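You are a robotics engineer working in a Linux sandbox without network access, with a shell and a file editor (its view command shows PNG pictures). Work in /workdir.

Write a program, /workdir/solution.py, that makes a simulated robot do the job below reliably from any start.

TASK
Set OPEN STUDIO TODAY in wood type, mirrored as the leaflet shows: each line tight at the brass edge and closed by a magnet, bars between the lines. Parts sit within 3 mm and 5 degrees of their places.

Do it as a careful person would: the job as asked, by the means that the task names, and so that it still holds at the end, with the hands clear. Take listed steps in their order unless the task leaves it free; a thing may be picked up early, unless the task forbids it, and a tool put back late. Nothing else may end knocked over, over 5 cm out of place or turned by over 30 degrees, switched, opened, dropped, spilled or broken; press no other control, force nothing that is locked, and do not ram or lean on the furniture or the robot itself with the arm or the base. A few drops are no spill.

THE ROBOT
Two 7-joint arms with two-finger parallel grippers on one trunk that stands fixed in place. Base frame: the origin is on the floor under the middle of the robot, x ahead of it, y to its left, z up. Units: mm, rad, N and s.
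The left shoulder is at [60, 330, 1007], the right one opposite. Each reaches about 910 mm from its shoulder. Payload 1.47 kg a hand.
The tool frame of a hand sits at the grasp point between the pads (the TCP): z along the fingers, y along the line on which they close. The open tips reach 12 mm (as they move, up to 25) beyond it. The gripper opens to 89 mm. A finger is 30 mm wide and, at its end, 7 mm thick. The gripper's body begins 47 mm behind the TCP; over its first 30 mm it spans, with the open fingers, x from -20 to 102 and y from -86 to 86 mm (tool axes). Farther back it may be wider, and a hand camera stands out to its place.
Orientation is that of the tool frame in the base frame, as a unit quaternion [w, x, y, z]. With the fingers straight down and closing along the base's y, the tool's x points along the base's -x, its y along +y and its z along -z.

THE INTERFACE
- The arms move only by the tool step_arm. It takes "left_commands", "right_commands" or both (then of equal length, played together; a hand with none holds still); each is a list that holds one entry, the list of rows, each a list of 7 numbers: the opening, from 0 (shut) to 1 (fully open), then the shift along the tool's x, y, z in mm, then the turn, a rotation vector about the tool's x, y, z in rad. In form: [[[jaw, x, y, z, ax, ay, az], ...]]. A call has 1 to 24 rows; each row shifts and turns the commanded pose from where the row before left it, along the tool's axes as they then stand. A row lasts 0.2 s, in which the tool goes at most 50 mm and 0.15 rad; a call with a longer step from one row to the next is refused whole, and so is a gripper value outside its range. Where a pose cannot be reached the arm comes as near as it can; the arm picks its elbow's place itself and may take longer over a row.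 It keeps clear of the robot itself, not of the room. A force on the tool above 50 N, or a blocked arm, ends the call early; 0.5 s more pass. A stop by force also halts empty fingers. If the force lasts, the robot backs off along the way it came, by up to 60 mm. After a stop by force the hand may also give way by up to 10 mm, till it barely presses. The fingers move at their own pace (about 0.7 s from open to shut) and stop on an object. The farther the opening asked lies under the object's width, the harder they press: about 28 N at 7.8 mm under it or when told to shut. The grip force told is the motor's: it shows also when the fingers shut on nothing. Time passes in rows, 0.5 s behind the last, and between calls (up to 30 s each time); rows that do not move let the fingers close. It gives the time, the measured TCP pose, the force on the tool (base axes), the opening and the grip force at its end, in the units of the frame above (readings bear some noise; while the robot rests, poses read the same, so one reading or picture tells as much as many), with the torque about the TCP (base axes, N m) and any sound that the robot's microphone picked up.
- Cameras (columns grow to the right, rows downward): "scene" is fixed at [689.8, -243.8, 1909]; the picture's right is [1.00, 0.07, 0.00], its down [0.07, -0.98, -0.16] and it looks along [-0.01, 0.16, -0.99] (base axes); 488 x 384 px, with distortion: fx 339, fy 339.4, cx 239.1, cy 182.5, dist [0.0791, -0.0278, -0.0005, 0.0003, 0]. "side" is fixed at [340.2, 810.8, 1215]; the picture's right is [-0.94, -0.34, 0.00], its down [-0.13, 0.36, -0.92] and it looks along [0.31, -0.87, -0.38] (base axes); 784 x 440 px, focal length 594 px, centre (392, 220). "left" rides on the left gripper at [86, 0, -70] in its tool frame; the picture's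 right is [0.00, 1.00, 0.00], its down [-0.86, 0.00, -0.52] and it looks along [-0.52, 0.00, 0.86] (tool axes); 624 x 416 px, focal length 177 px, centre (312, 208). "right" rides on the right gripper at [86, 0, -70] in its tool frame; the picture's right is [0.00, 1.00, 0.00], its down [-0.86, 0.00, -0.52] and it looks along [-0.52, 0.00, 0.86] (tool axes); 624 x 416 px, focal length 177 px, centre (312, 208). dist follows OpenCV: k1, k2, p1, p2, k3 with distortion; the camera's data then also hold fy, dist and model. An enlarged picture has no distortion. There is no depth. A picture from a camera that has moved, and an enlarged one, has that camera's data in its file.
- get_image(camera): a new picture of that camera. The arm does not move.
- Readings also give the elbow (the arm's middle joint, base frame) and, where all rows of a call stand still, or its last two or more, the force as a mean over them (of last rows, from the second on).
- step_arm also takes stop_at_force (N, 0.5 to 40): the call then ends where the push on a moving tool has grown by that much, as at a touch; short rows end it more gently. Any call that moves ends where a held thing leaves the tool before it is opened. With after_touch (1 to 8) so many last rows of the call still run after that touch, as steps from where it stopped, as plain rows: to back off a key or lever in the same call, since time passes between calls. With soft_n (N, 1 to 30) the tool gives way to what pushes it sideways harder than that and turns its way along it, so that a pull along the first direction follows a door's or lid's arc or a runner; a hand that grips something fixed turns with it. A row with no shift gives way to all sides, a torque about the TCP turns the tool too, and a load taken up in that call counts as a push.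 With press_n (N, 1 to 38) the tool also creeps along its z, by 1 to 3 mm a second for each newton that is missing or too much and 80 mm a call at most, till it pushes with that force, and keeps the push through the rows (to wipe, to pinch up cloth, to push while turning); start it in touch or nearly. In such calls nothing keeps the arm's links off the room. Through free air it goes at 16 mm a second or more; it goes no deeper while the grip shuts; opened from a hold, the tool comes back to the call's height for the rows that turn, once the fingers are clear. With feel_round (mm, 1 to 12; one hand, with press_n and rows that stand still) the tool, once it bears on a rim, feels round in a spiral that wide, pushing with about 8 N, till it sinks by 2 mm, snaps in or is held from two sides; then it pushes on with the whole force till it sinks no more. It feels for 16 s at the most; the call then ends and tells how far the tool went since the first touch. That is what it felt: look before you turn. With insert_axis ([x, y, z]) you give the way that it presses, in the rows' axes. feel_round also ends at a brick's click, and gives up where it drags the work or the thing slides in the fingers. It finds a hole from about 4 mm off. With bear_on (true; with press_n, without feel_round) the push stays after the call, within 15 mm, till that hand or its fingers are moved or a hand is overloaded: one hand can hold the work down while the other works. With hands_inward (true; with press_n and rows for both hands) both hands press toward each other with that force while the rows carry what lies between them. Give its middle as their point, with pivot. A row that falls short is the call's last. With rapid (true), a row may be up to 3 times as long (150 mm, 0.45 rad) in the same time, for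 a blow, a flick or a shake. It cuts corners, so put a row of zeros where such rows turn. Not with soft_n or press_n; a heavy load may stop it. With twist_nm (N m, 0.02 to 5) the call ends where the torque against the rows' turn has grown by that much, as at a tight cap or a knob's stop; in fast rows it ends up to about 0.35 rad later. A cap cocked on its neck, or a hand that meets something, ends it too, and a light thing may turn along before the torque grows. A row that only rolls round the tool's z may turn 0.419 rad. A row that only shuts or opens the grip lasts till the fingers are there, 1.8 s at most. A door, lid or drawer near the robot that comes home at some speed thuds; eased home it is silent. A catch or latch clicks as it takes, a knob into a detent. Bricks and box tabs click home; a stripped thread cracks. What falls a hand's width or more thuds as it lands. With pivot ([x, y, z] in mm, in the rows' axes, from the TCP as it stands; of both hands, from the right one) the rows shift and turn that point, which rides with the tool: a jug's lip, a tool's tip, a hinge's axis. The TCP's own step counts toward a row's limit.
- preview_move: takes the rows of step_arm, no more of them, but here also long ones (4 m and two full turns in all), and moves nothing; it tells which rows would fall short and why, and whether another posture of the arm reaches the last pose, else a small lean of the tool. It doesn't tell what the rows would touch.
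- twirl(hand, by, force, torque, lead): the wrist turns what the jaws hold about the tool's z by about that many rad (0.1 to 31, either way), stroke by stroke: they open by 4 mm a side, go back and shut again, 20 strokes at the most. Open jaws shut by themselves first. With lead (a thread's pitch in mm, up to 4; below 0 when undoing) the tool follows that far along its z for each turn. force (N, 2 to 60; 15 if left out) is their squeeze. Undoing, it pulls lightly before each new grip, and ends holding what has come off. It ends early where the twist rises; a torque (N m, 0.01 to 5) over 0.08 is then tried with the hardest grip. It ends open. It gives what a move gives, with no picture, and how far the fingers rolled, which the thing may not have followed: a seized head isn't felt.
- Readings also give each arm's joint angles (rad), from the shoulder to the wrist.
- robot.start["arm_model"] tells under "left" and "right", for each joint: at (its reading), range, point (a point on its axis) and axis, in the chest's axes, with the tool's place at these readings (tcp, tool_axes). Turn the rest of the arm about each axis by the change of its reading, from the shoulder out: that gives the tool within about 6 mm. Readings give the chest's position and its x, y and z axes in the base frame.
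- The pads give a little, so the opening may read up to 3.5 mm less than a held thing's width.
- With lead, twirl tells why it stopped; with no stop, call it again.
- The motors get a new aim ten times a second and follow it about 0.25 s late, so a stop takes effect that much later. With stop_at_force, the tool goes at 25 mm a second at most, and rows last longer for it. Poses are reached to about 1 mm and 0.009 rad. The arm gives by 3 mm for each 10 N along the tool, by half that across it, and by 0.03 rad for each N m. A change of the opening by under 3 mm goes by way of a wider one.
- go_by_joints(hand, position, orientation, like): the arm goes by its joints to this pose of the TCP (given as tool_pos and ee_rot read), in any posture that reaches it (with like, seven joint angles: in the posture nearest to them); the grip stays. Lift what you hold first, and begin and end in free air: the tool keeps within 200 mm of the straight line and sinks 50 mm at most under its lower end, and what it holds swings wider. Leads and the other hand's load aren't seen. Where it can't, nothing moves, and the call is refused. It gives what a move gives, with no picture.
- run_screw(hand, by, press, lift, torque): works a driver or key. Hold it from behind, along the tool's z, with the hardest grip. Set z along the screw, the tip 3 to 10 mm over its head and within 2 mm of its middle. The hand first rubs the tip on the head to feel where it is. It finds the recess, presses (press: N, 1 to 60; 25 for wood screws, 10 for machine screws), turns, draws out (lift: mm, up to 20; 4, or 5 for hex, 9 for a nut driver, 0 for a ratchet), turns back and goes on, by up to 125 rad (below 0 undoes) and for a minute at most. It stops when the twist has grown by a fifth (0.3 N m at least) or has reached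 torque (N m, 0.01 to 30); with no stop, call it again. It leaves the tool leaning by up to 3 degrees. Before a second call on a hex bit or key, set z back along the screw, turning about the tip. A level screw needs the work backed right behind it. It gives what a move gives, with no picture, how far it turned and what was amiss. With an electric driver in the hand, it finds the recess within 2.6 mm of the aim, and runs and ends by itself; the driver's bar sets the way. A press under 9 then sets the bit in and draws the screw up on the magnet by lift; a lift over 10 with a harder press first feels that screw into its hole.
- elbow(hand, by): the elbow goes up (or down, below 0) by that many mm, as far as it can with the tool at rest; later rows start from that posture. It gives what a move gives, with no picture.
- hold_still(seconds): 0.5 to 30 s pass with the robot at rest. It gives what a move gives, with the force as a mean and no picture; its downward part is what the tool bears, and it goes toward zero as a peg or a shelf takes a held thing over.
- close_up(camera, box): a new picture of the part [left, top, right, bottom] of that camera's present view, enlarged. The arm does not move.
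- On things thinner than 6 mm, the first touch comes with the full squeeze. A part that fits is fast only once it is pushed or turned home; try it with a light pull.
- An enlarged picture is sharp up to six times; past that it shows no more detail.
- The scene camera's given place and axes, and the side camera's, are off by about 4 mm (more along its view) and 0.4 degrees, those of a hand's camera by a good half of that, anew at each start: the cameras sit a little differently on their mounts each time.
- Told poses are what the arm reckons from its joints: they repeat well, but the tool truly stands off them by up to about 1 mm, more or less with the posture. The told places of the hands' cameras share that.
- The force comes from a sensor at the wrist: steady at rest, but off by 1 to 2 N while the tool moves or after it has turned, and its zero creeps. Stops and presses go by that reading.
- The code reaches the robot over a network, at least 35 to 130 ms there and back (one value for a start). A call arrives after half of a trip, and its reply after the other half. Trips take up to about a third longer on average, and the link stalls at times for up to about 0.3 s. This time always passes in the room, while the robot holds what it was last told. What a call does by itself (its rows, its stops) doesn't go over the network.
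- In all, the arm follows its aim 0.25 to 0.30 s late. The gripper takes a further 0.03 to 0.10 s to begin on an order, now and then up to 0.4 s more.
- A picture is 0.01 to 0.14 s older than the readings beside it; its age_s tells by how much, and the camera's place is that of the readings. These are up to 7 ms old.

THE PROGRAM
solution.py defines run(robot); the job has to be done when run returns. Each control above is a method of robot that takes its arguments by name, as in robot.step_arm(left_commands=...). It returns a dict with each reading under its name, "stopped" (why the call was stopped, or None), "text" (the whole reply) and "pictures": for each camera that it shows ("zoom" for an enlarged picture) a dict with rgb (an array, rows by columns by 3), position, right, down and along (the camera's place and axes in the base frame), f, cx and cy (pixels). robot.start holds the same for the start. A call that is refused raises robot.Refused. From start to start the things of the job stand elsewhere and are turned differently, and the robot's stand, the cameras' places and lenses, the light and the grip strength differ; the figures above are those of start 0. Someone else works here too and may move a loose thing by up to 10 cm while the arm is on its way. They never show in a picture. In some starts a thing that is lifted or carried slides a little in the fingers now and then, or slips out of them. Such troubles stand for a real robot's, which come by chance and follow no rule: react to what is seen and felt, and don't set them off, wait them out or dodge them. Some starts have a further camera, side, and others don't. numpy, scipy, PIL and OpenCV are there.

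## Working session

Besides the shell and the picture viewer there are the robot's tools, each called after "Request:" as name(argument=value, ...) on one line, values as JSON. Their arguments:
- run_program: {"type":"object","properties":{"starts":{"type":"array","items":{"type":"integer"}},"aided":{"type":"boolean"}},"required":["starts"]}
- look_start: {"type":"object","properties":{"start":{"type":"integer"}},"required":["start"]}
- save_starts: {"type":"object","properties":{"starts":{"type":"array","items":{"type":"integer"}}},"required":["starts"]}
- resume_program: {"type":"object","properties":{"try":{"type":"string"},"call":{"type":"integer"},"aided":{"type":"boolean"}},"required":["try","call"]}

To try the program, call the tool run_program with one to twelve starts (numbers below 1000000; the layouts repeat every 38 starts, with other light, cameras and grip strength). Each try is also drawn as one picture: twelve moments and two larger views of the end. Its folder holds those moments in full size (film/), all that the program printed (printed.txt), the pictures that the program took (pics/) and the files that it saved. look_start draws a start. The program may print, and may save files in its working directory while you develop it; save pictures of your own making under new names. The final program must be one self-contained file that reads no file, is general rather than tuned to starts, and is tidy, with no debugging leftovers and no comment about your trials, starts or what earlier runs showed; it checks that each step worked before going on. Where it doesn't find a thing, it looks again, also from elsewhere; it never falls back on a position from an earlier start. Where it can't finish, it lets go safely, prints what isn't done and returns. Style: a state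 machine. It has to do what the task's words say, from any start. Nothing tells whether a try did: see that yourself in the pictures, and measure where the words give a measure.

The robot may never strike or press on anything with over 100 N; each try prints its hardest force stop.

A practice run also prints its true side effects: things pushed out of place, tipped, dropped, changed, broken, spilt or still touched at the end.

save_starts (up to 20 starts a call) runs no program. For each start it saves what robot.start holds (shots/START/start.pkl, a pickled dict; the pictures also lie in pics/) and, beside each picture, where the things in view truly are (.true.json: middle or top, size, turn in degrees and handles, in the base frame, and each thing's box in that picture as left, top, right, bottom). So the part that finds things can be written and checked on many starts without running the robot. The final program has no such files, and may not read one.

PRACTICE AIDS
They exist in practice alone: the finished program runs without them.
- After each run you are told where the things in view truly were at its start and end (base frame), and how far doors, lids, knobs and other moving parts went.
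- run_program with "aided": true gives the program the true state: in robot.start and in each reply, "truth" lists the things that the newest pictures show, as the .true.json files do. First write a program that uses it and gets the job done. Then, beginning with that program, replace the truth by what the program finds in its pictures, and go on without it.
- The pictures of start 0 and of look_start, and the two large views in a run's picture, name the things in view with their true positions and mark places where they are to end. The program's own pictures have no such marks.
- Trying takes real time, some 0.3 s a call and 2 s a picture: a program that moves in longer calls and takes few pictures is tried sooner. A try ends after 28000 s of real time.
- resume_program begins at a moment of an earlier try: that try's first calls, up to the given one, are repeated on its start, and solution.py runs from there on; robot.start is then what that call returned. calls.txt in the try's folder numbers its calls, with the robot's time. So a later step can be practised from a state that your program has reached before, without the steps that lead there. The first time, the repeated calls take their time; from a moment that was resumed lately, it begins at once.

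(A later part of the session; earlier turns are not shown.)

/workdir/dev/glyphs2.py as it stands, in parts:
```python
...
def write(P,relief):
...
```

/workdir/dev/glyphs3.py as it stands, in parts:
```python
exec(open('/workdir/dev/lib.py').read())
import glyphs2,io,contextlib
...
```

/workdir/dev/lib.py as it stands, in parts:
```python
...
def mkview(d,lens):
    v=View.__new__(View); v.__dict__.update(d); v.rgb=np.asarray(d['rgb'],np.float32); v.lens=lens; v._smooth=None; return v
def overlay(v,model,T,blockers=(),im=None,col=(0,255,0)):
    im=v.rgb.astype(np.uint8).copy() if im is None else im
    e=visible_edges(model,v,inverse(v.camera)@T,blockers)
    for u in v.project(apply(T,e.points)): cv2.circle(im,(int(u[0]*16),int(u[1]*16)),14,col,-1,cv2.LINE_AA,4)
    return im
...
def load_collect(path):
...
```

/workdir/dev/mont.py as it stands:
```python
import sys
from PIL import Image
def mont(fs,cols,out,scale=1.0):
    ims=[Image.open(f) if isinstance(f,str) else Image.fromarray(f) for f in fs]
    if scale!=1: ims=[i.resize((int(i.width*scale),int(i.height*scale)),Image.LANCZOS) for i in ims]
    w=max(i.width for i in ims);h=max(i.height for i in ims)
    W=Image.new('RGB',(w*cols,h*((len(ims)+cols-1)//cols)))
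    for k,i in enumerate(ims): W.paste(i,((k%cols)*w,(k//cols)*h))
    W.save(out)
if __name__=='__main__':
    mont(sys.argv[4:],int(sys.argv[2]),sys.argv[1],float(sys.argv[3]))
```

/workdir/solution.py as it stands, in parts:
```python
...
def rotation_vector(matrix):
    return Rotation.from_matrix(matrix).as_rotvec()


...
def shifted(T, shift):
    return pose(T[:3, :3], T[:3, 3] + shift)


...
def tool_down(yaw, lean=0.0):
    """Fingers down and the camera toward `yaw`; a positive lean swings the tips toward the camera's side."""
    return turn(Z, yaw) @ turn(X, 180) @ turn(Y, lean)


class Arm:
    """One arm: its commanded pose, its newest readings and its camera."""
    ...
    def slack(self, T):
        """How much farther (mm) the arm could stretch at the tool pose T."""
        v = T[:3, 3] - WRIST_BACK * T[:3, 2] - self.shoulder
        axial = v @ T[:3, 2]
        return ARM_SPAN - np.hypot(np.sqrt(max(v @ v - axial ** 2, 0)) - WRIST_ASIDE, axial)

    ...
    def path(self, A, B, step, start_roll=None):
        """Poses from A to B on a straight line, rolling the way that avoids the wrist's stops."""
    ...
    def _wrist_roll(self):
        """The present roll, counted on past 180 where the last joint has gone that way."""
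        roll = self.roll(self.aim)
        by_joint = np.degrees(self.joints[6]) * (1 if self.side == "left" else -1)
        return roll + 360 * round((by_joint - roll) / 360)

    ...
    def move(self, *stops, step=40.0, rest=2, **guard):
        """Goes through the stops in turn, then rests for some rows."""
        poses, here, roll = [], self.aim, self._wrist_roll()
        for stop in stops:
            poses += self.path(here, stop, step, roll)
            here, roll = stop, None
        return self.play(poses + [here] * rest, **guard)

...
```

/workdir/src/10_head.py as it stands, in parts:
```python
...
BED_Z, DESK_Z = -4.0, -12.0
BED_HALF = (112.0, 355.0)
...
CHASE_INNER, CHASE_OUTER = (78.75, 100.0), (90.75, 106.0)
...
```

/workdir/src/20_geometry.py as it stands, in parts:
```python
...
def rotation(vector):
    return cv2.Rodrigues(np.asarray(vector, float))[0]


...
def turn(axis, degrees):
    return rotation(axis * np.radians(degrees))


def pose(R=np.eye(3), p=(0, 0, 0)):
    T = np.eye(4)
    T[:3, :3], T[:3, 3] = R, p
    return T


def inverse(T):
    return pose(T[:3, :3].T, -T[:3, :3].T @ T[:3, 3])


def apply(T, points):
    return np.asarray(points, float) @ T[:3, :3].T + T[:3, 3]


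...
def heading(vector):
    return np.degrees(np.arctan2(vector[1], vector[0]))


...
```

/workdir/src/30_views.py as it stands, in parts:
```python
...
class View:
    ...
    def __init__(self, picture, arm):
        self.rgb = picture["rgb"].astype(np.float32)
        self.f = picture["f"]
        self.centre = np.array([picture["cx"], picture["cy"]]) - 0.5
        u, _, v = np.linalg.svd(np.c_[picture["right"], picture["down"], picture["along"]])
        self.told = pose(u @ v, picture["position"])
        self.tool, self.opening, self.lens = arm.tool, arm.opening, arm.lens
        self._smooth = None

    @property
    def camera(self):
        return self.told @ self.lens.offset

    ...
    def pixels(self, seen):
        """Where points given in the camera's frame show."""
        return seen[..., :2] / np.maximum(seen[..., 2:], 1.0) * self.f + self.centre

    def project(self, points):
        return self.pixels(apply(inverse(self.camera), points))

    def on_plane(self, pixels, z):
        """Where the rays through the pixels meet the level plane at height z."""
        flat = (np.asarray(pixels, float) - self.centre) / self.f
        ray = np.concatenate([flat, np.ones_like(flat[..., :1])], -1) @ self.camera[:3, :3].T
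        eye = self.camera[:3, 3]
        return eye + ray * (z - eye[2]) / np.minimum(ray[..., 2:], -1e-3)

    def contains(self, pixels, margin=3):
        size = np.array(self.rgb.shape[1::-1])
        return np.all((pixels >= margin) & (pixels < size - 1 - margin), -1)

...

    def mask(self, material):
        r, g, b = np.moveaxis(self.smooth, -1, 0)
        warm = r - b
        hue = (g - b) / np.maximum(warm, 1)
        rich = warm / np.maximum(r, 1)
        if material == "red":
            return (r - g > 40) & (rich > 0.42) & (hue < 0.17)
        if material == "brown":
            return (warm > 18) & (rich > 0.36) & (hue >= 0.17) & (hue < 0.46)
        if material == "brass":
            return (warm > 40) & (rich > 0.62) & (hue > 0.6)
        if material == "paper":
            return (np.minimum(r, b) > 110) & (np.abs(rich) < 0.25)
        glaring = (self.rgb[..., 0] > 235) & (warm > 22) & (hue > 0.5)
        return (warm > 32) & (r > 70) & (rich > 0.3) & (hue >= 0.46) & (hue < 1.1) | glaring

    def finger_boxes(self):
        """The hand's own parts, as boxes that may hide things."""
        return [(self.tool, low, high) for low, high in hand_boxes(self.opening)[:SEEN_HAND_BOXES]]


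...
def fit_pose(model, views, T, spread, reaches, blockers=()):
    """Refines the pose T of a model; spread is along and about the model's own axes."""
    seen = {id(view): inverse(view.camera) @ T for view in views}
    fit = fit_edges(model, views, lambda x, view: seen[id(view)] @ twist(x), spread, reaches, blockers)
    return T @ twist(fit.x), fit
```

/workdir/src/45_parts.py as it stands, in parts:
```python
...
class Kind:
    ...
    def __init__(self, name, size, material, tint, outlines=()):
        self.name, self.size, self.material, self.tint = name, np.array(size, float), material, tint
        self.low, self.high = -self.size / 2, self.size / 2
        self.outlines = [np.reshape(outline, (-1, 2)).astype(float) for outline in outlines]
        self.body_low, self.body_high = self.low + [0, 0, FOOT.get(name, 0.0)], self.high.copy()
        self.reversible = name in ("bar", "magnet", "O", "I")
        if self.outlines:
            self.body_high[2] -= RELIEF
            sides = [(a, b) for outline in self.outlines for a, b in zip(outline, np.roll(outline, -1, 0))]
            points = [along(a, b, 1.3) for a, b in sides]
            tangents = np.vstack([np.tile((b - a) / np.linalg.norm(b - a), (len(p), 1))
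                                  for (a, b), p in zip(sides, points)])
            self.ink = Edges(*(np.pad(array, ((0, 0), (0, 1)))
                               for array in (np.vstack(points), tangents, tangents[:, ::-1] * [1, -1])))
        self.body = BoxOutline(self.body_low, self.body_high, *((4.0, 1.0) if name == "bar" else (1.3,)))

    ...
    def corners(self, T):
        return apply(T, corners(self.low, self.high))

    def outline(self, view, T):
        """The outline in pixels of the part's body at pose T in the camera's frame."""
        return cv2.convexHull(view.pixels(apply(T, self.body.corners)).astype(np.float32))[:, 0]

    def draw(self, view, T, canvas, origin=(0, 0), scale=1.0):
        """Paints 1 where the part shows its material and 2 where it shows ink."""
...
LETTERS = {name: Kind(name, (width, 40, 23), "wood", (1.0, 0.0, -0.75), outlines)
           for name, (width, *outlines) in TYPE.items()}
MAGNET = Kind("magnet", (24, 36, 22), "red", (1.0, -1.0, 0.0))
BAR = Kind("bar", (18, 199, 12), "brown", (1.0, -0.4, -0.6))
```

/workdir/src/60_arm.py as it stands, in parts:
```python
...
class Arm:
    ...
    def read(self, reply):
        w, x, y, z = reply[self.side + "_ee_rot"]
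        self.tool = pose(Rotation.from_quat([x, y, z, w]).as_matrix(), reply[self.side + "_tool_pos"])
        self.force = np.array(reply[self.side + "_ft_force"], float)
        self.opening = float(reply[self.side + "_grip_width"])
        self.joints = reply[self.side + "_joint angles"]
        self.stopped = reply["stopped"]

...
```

View /workdir/pics/a.png

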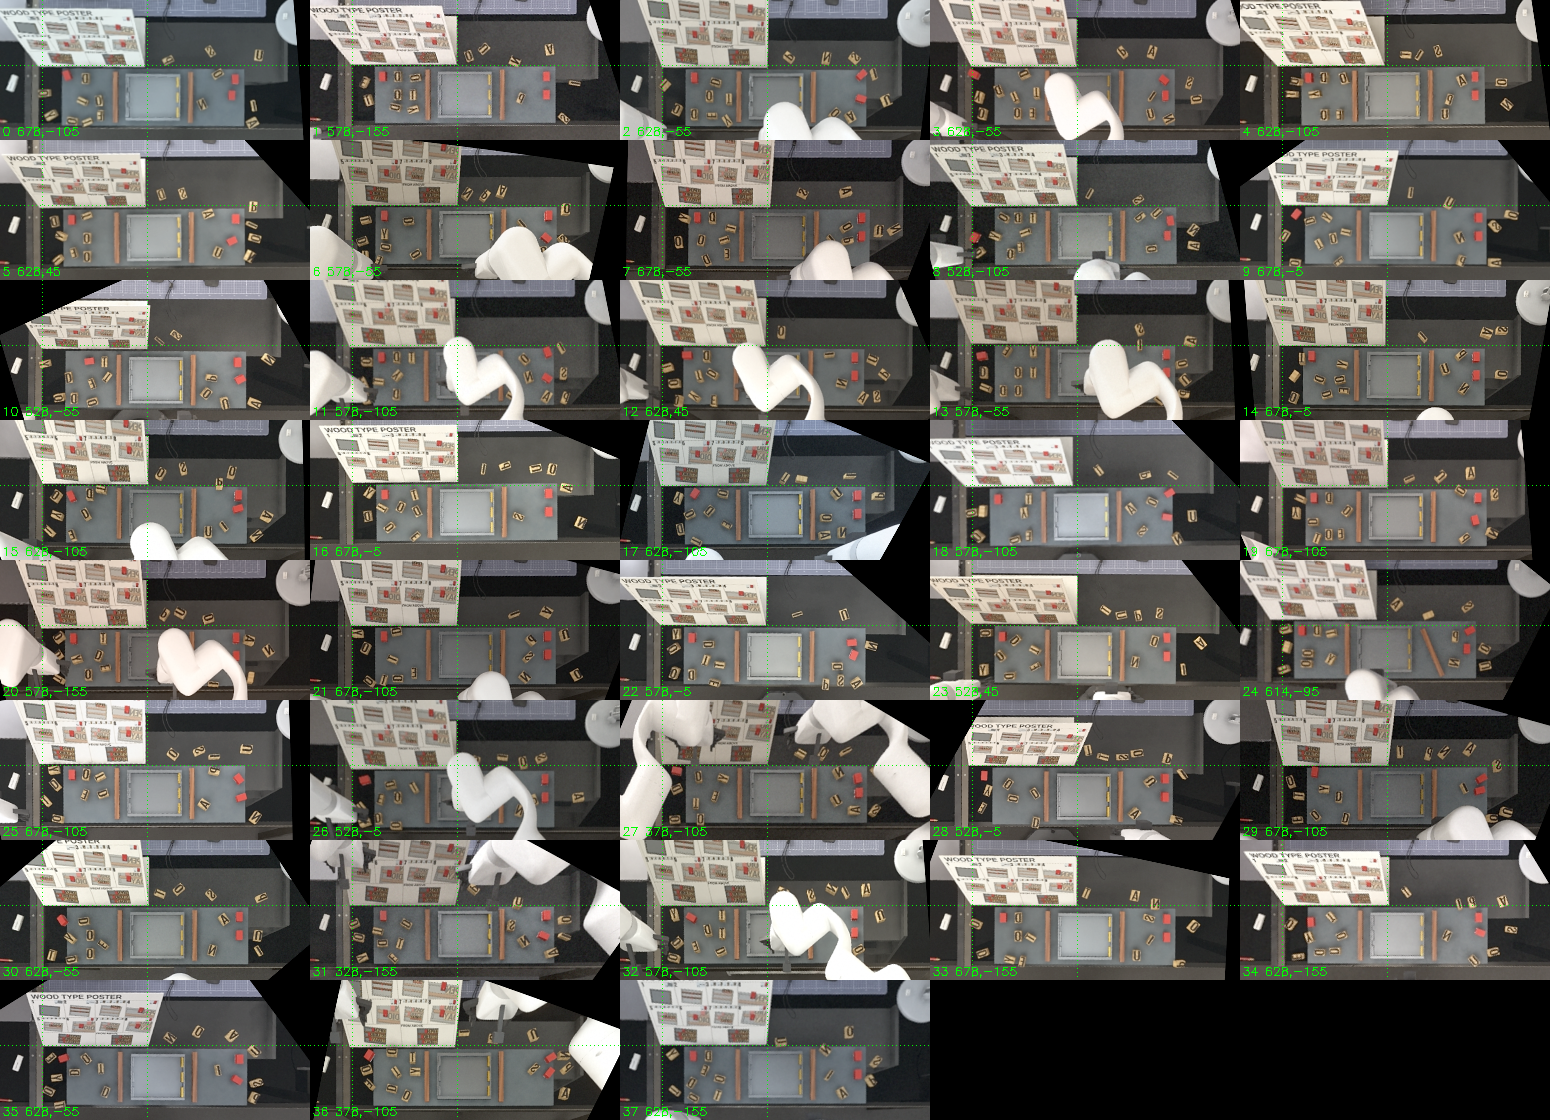

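```bash
cd /workdir && python - <<'E'
import re
s=open('src/45_parts.py').read()
s=s.replace('''self.reversible = name in ("bar", "magnet", "O", "I")''','''self.reversible = name in ("bar", "magnet", "O", "I", "N", "S")''')
open('src/45_parts.py','w').write(s)
E
cat > src/50_finding.py <<'E'


# --------------------------------------------------------------------------- finding parts

KINDS = {"wood": list(LETTERS.values()), "red": [MAGNET], "brown": [BAR]}
FALLEN = (turn(Y, 90), turn(Y, -90), turn(X, 90), turn(X, -90), turn(X, 180))
LIKELY, SURE = 0.72, 0.88


class Part:
    """A part, where it was last seen, and how well it then matched the picture (0 to 1)."""

    def __init__(self, kind, T, match):
        self.kind, self.T, self.match = kind, T, match

    @property
    def box(self):
        return self.kind.box(self.T)

    @property
    def place(self):
        return self.T[:3, 3]

    @property
    def upright(self):
        return self.T[2, 2] > 0.75

    def __str__(self):
        return "{} at ({:.0f}, {:.0f})".format(self.kind.name, *self.place[:2])


def ground(point):
    """The height of what lies under a point: the chase's floor, the bed or the desk."""
    if np.all(np.abs(point[:2]) < CHASE_OUTER):
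        return 0.0
    return BED_Z if np.all(np.abs(point[:2]) < BED_HALF) else DESK_Z


def up_axis(T):
    """The axis of the frame T that points most nearly up, in that frame."""
    k = np.abs(T[2, :3]).argmax()
    return np.eye(3)[k] * np.sign(T[2, k])


def levelled(T):
    """The orientation of T without its slight tilt."""
    up = T[:3, :3] @ up_axis(T)
    axis = np.cross(up, Z)
    return rotation(axis * np.arccos(min(up[2], 1.0)) / max(np.linalg.norm(axis), 1e-9)) @ T[:3, :3]


def slopes_at(spot):
    """The ways in which a part may lie at a spot, as (tilt, height under its middle): flat, or on the bed's edge."""
    slopes = [(np.eye(3), ground(spot))]
    for k in range(2):
        beyond = np.abs(spot[:2]) - BED_HALF
        if abs(beyond[k]) < 22 and beyond[1 - k] < 15:
            outward = np.eye(3)[k] * np.sign(spot[k])
            slopes.append((turn(np.cross(Z, outward), 17), BED_Z - 2))
    return slopes


def covered(view, boxes, margin=0.0):
    """The pixels of a view that the boxes cover."""
    canvas = np.zeros(view.rgb.shape[:2], np.uint8)
    back = inverse(view.camera)
    for T, low, high in boxes:
        seen = apply(back @ T, corners(np.subtract(low, margin), np.add(high, margin)))
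        if seen[:, 2].min() > 5:
            cv2.fillConvexPoly(canvas, cv2.convexHull(np.round(view.pixels(seen)).astype(np.int32)), 1)
    return canvas > 0


def blobs(view, mask, least_area):
    """The patches of a mask that cover at least so many square mm, as (spot on the press, pixels), largest first."""
    joined = cv2.morphologyEx(mask.astype(np.uint8), cv2.MORPH_CLOSE, np.ones((3, 3)))
    count, labels, stats, middles = cv2.connectedComponentsWithStats(joined)
    found = []
    for i in 1 + np.argsort(-stats[1:, cv2.CC_STAT_AREA]):
        if stats[i, cv2.CC_STAT_AREA] < 12:
            break
        spot = view.on_plane(middles[i], 6.0)
        if stats[i, cv2.CC_STAT_AREA] / view.scale_at(spot) ** 2 >= least_area:
            found.append((spot, labels == i))
    return found


def likeness(view, kind, T, others):
    """How well the colours inside the outline of a part at T agree with the picture, and how much of it shows."""
    seen = inverse(view.camera) @ T
    drawn = kind.draw(view, seen, np.zeros(view.rgb.shape[:2], np.uint8))
    clear = ~covered(view, view.finger_boxes() + in_front_of(view, T, others), 0.5)
    whole = max(cv2.contourArea(kind.outline(view, seen)), 1.0)
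    shown, agreement = np.sum((drawn > 0) & clear) / whole, 1.0
    for label, wanted in ((1, True), (2, False)):
        inner = (cv2.erode(np.uint8(drawn == label), np.ones((3, 3))) > 0) & clear
        agreement *= (np.sum(view.mask(kind.material)[inner] == wanted) + 5) / (inner.sum() + 5)
    return agreement, shown


def in_front_of(view, T, boxes):
    """Those of the boxes that are near enough to T and to the camera to hide a part there."""
    eye = view.camera[:3, 3]
    depth = np.linalg.norm(T[:3, 3] - eye)
    return [box for box in boxes if np.linalg.norm(apply(box[0], np.add(box[1], box[2]) / 2) - eye) < depth + 5]


def judged(views, kind, T, fit, others):
    """A part at a fitted pose, with its match to the views."""
    agreement, shown = np.array([likeness(view, kind, T, others) for view in views]).T
    usable = fit.count >= 20 and shown.max() > 0.35
    return Part(kind, T, fit.support * np.average(agreement, weights=shown) if usable else 0.0)


def refined(views, kind, T, others=(), reach=5.0):
    """A part fitted to the views from a guess T; if it seems to stand flat, it is fitted as standing flat."""
    reaches = [r for r in (5.0, 3.5, 2.5) if r <= reach]
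    T, _ = fit_pose(kind, views, T, (6, 6, 6, 0.12, 0.12, 0.2), reaches + [2.0, 1.5], others)
    T, fit = fit_pose(kind, views, T, (4, 4, 4, 0.15, 0.15, 0.15), (1.5, 1.0, 0.7), others)
    best = judged(views, kind, T, fit, others)
    up, eye = up_axis(T), views[0].camera[:3, 3]
    if best.match < 0.4 or (T[:3, :3] @ up)[2] < np.cos(np.radians(8)):
        return best
    heights = {ground(T[:3, 3] + shift) + kind.high @ np.abs(up) for shift in (3 * X, -3 * X, 3 * Y, -3 * Y)}
    height = min(heights, key=lambda z: abs(z - T[2, 3]))
    if abs(height - T[2, 3]) < 0.03 * np.linalg.norm(eye - T[:3, 3]):
        flat = pose(levelled(T), eye + (T[:3, 3] - eye) * (height - eye[2]) / (T[2, 3] - eye[2]))
        spread = np.r_[3 - 2.97 * np.abs(up), 0.1 * np.abs(up)]
        flat = judged(views, kind, *fit_pose(kind, views, flat, spread, (1.5, 1.0, 0.7), others), others)
        if flat.match > best.match - 0.03:
            return flat
    return best


def best_guesses(view, kinds, attitudes, spot, blob, unknown, count):
    """The poses at which drawings of the kinds best cover a blob, tried at every turn about the upright."""
    radius = max(np.linalg.norm(kind.high) for kind in kinds)
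    scale = min(1.0, 30 / radius / view.scale_at(spot))
    rows, columns = np.nonzero(blob)
    half = int(radius * view.scale_at(spot) * scale * 1.3) + 3
    border = 1.7 * half / scale
    origin = np.array([columns.min(), rows.min()]) - border
    size = ((np.array([np.ptp(columns), np.ptp(rows)]) + 2 * border) * scale).astype(int) + 1
    evidence = cv2.GaussianBlur(np.float32(np.where(unknown, 0.5, view.mask(kinds[0].material))), (0, 0), 0.4 / scale)
    warp = np.c_[scale * np.eye(2), (0.5 - origin) * scale - 0.5]
    evidence = cv2.warpAffine(evidence, warp, tuple(size), borderValue=0.5)
    ticks = [origin[k] + (np.arange(size[k] - 2 * half) + half + 0.5) / scale - 0.5 for k in (0, 1)]
    back, middle = inverse(view.camera), view.project(spot)
    corner = middle - (half + 0.5) / scale + 0.5
    weights = np.float32([0.0, 2.0, -1.2, -0.5])
    guesses = []
    for kind, attitude, (tilt, floor) in product(kinds, attitudes, slopes_at(spot)):
        z = floor + kind.high @ np.abs(attitude[2])
        half_turn = kind.reversible and abs(attitude[2, 2]) > 0.5
        yaws = np.arange(0, 180 if half_turn else 360, 10 if radius < 50 else 3)
        scores = []
        for yaw in yaws:
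            R = tilt @ turn(Z, yaw) @ attitude
            drawn = kind.draw(view, back @ pose(R, view.on_plane(middle, z)),
                              np.zeros((2 * half + 1,) * 2, np.uint8), corner, scale)
            drawn[(cv2.dilate(drawn, np.ones((5, 5))) > 0) & (drawn == 0)] = 3
            _, score, _, (i, j) = cv2.minMaxLoc(cv2.matchTemplate(evidence, weights[drawn], cv2.TM_CCORR))
            scores.append((score - np.sum(drawn == 1), kind, pose(R, view.on_plane((ticks[0][i], ticks[1][j]), z))))
        guesses += [guess for k, guess in enumerate(scores) if guess[0] >= max(scores[k - 1][0], scores[(k + 1) % len(scores)][0])]
    guesses.sort(key=lambda guess: -guess[0])
    return [guess[1:] for guess in guesses[:count]]


def recognise(views, material, spot, blob, others):
    """The part that best explains a blob of the first view, or None."""
    unknown = covered(views[0], views[0].finger_boxes() + others, 0.5)
    kinds, best = KINDS[material], None
    for attitudes in ((np.eye(3),), FALLEN[:1] if material == "brown" else FALLEN):
        for kind, T in best_guesses(views[0], kinds, attitudes, spot, blob, unknown, 3 + len(kinds) // 2):
            part = refined(views, kind, T, others)
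            if best is None or part.match > best.match:
                best = part
        if best.match >= SURE:
            break
    return best if best.match >= LIKELY else None
E
python - <<'E'
s=open('/workdir/src/30_views.py').read()
s=s.replace('''    def contains(self''','''    def scale_at(self, point):
        """How many pixels a mm takes at a point."""
        return self.f / max((point - self.camera[:3, 3]) @ self.camera[:3, 2], 20.0)

    def contains(self''')
s=s.replace('''    def mask(self, material):
        r, g, b''','''    def mask(self, material):
        if material not in self._masks:
            self._masks[material] = self._mask(material)
        return self._masks[material]

    def _mask(self, material):
        r, g, b''')
s=s.replace("        self._smooth = None\n","        self._smooth, self._masks = None, {}\n")
open('/workdir/src/30_views.py','w').write(s)
s=open('/workdir/dev/lib.py').read()
s=s.replace("v._smooth=None;","v._smooth=None; v._masks={};")
open('/workdir/dev/lib.py','w').write(s)
E
cat > dev/t1.py <<'E'
exec(open('dev/lib.py').read())
import time
D,L,TT=load_collect('runs/009_start10/out.pkl')
def pv(e):
    v=mkview(e[2],L[e[1]]); v.told=inverse(TT[e[1]])@v.told; v.tool=inverse(TT[e[1]])@v.tool; return v
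ims=[]
for e in D['log']:
    if e[0] in('survey',):
        v=pv(e); p=apply(inverse(TT[e[1]]),e[4]); t=time.time()
        B=blobs(v,v.mask('wood'),60)
        B.sort(key=lambda b:np.linalg.norm(b[0]-p))
        part=recognise([v],'wood',*B[0],[])
        if part is None: print(e[0],e[3],p,None); ims.append(e[2]['rgb']); continue
        print(e[0],e[3],part.kind.name,apply(TT[e[1]],part.place).round(1),round(heading(part.T[:3,0]),1),np.degrees(np.arccos(min(1,part.T[2,2]))).round(1),round(part.match,2),round(time.time()-t,2))
        ims.append(overlay(v,part.kind,part.T))
for t in D['truth']['things'] if isinstance(D['truth'],dict) else D['truth']: print(t['name'],t['centre'],t['yaw'],t['tilt'])
mont(ims,4,'pics/a.png',0.6)
E
python dev/t1.py
```

```text
left [-0.832  1.684  2.24 ] [-1.367  1.873 -1.024] [525.472 -55.538 763.516] -0.016 0.88 3784 [0.997 0.98  1.024]
    [-0.042  0.075  0.324] -0.031 0.92
    [0.022 0.084 0.267] 0.0 0.86
    [ 0.088 -0.136 -0.093] -0.003 0.94
    [-0.093 -0.107  0.114] 0.01 0.83
    [-0.061  0.022 -0.263] -0.041 0.84
right [0.192 1.442 5.863] [ 2.01   0.496 -2.242] [527.242 -55.651 765.504] 0.035 0.75 3833 [0.975 0.975 1.055]
    [0.074 0.051 0.409] -0.056 0.79
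    [-0.052 -0.007  0.14 ] 0.014 0.71
    [ 0.018  0.147 -0.486] -0.004 0.78
    [-0.007  0.109  0.318] 0.007 0.77
    [-0.23  -0.103 -0.027] 0.039 0.75
survey 0 A [ 436.7 -446.5  765. ] -22.1 0.0 0.97 0.74
survey 1 U [ 438.6 -326.7  773. ] 103.4 0.0 0.99 0.56
survey 2 O [ 476.6 -253.6  773. ] 51.6 0.0 0.98 0.54
survey 3 P [ 537.5 -273.6  773. ] 172.3 0.0 0.98 0.49
survey 4 N [ 610.4 -501.8  765. ] 145.2 0.0 0.94 0.46
survey 5 I [681.6 -68.6 765. ] 140.4 0.0 0.89 0.46
survey 6 [165.092 -73.875   6.496] None
survey 0 O [439.6 193.3 771. ] 17.6 0.0 1.0 0.48
survey 1 D [454.6 265.3 771. ] -90.0 0.0 0.99 0.54
survey 2 O [455.8 324.  767.4] 12.6 12.6 0.96 0.83
survey 3 E [512.4 195.3 771. ] -68.7 0.0 0.98 0.5
survey 4 D [535.5 286.2 771. ] 98.9 0.0 0.96 0.85
survey 5 T [537.4 136.3 771. ] 53.4 0.0 0.99 0.48
survey 6 Y [587.9 383.6 763. ] -168.4 0.0 0.93 0.48
survey 7 T [598.4 147.3 771. ] -89.9 0.0 0.98 0.52
spacing bar [527.0, -202.0, 764.0] 0.0 0
spacing bar [527.0, 92.0, 764.0] 0.0 0
letter o block [456.0, 325.0, 766.0] -168.0 13
letter p block [537.0, -273.0, 770.0] 172.0 0
letter e block [513.0, 196.0, 770.0] -69.0 0
letter n block [610.0, -502.0, 762.0] -35.0 0
red block magnet [601.0, 207.0, 769.0] -173.0 0
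letter s block [705.0, -135.0, 762.0] -37.0 0
letter t block [599.0, 148.0, 770.0] -90.0 0
letter u block [438.0, -326.0, 770.0] 103.0 0
letter d block [455.0, 266.0, 770.0] -90.0 0
letter i block [681.0, -68.0, 762.0] 140.0 0
letter o block [440.0, 194.0, 770.0] 18.0 0
red block magnet [599.0, -376.0, 769.0] -90.0 0
letter t block [538.0, 137.0, 770.0] 53.0 0
letter o block [476.0, -253.0, 770.0] -128.0 0
```

```bash
cd /workdir && cat > dev/probe.py <<'E'

def run(robot):
    A,L=Arm(robot,'right'),Arm(robot,'left')
    L.move(pose(tool_down(60),(340,520,1040)))
    A.move(pose(tool_down(0),(450,-200,900)))
    seen=set()
    for roll,lean in ((0,0),(110,0),(-110,0),(0,25),(0,-20)):
        print('roll',roll,'lean',lean)
        for x in (200,240,280,330,400):
            line=''
            for y in range(-650,351,70):
                p=np.array([x,y,780.]); R=tool_down(heading(p-A.shoulder)+roll,lean)
                B=pose(R,p); P=A.path(A.aim,shifted(B,(0,0,60)),60,A._wrist_roll())
                P=[A.aim]+P[::-2][::-1]+[B]
                rows=[[1,*map(float,s[:3,3]),*map(float,rotation_vector(s[:3,:3]))] for s in (inverse(a)@b for a,b in zip(P,P[1:]))]
                r=robot.preview_move(right_commands=[rows]); t=r['text']
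                ok='every row is in reach' in t
                line+='.' if ok else ('X' if A.slack(B)>0 else 'x')
                if not ok and A.slack(B)>0 and len(seen)<14 and (x,y//300) not in seen: seen.add((x,y//300)); print('   ',x,y,len(rows),t[:420].replace('\n',' '))
            print(x,line)
    print(r.keys())
E
cat src/*.py dev/probe.py > solution.py
```

```text
(no output)
```

Request:
run_program(starts=[31], aided=true)

```text
start 31: the program ran to its end; ended at 48 s after 379 calls; force stops 0; side effects: none; picture: runs/010_start31/film.png
truly, at the start (base frame, mm): spacing bar middle [327.0, -302.0, 764.0], turned 0.0 degrees; spacing bar middle [327.0, -8.0, 764.0], turned 0.0 degrees; letter o block middle [318.0, 263.0, 762.0], turned 166.0 degrees; letter p block middle [508.0, -192.0, 762.0], turned 139.0 degrees; letter e block middle [233.0, 129.0, 770.0], turned 136.0 degrees; letter n block middle [299.0, -387.0, 770.0], turned 123.0 degrees; red block magnet middle [399.0, 166.0, 769.0], turned -90.0 degrees; letter s block middle [360.0, -337.0, 770.0], turned 81.0 degrees; letter t block middle [339.0, 187.0, 770.0], turned 167.0 degrees; letter u block middle [450.0, -365.0, 767.0], turned -107.0 degrees; letter d block middle [292.0, 170.0, 770.0], turned 2.0 degrees; letter i block middle [318.0, -553.0, 762.0], turned 158.0 degrees; letter o block middle [372.0, 283.0, 762.0], turned -157.0 degrees; red block magnet middle [399.0, -476.0, 769.0], turned -90.0 degrees; letter t block middle [291.0, 101.0, 770.0], turned -107.0 degrees; letter o block middle [385.0, -554.0, 762.0], turned -176.0 degrees
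truly, at the end (base frame, mm): spacing bar middle [327.0, -302.0, 764.0], turned 0.0 degrees; spacing bar middle [327.0, -8.0, 764.0], turned 0.0 degrees; letter o block middle [318.0, 263.0, 762.0], turned 166.0 degrees; letter p block middle [508.0, -192.0, 762.0], turned 139.0 degrees; letter e block middle [233.0, 129.0, 770.0], turned 136.0 degrees; letter n block middle [299.0, -387.0, 770.0], turned 123.0 degrees; red block magnet middle [399.0, 166.0, 769.0], turned -90.0 degrees; letter s block middle [360.0, -337.0, 770.0], turned 81.0 degrees; letter t block middle [339.0, 187.0, 770.0], turned 167.0 degrees; letter u block middle [450.0, -365.0, 767.0], turned -107.0 degrees; letter d block middle [292.0, 170.0, 770.0], turned 2.0 degrees; letter i block middle [318.0, -553.0, 762.0], turned 158.0 degrees; letter o block middle [372.0, 283.0, 762.0], turned -157.0 degrees; red block magnet middle [399.0, -476.0, 769.0], turned -90.0 degrees; letter t block middle [291.0, 101.0, 770.0], turned -107.0 degrees; letter o block middle [385.0, -554.0, 762.0], turned -176.0 degrees
roll 0 lean 0
    200 -370 4 right hand would fall short: row 4 (row 4: joint 2, 4 at its end (1 is at the shoulder); short by 51.0 mm and 0.0 rad; another posture of the arm reaches the last pose)
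    200 -300 4 right hand would fall short: row 4 (row 4: joint 2, 4 at its end (1 is at the shoulder); short by 51.0 mm and 0.0 rad; another posture of the arm reaches the last pose)
    200 330 7 right hand would fall short: row 6, 7 (row 6: the arm would meet the other arm; short by 24.0 mm and 0.052 rad; no clear posture reaches the last pose from here; it does with the tool turned by [0.052, 0.262, 0.0] rad about the base axes)
200 ....XX........X
240 ...............
280 ...............
330 ...............
400 ..............x
roll 110 lean 0
200 ....XX........X
240 ...............
280 ...............
330 ...............
400 ..............x
roll -110 lean 0
200 ...XXX.........
    240 -370 10 right hand would fall short: row 10 (row 10: the arm would meet the robot's body; short by 9.0 mm and 0.0 rad; another posture of the arm reaches the last pose)
    240 -300 9 right hand would fall short: row 9 (row 9: the arm would meet the robot's body; short by 9.0 mm and 0.0 rad; another posture of the arm reaches the last pose)
240 ....XX.........
280 ...............
330 ...............
400 ..............x
roll 0 lean 25
200 ..XXXXXX......X
240 ..XXXXXX.......
    280 -440 4 right hand would fall short: row 3, 4 (row 3: joint 4 at its end (1 is at the shoulder); short by 34.0 mm and 0.07 rad; another posture of the arm reaches the last pose)
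    280 -300 3 right hand would fall short: row 2, 3 (row 2: joint 4 at its end (1 is at the shoulder); short by 32.0 mm and 0.07 rad; another posture of the arm reaches the last pose)
280 ...XXXX........
330 ...............
400 ...............
roll 0 lean -20
    200 260 7 right hand would fall short: row 7 (row 7: the arm would meet the robot's body; short by 34.0 mm and 0.0 rad; no clear posture reaches the last pose from here; it does with the tool turned by [0.227, 0.122, -0.07] rad about the base axes)
200 .............Xx
240 ..............x
280 ..............x
330 .............xx
400 .............xx
dict_keys(['stopped', 'text', 'right hand would fall short', 'truth', 'pictures'])
```

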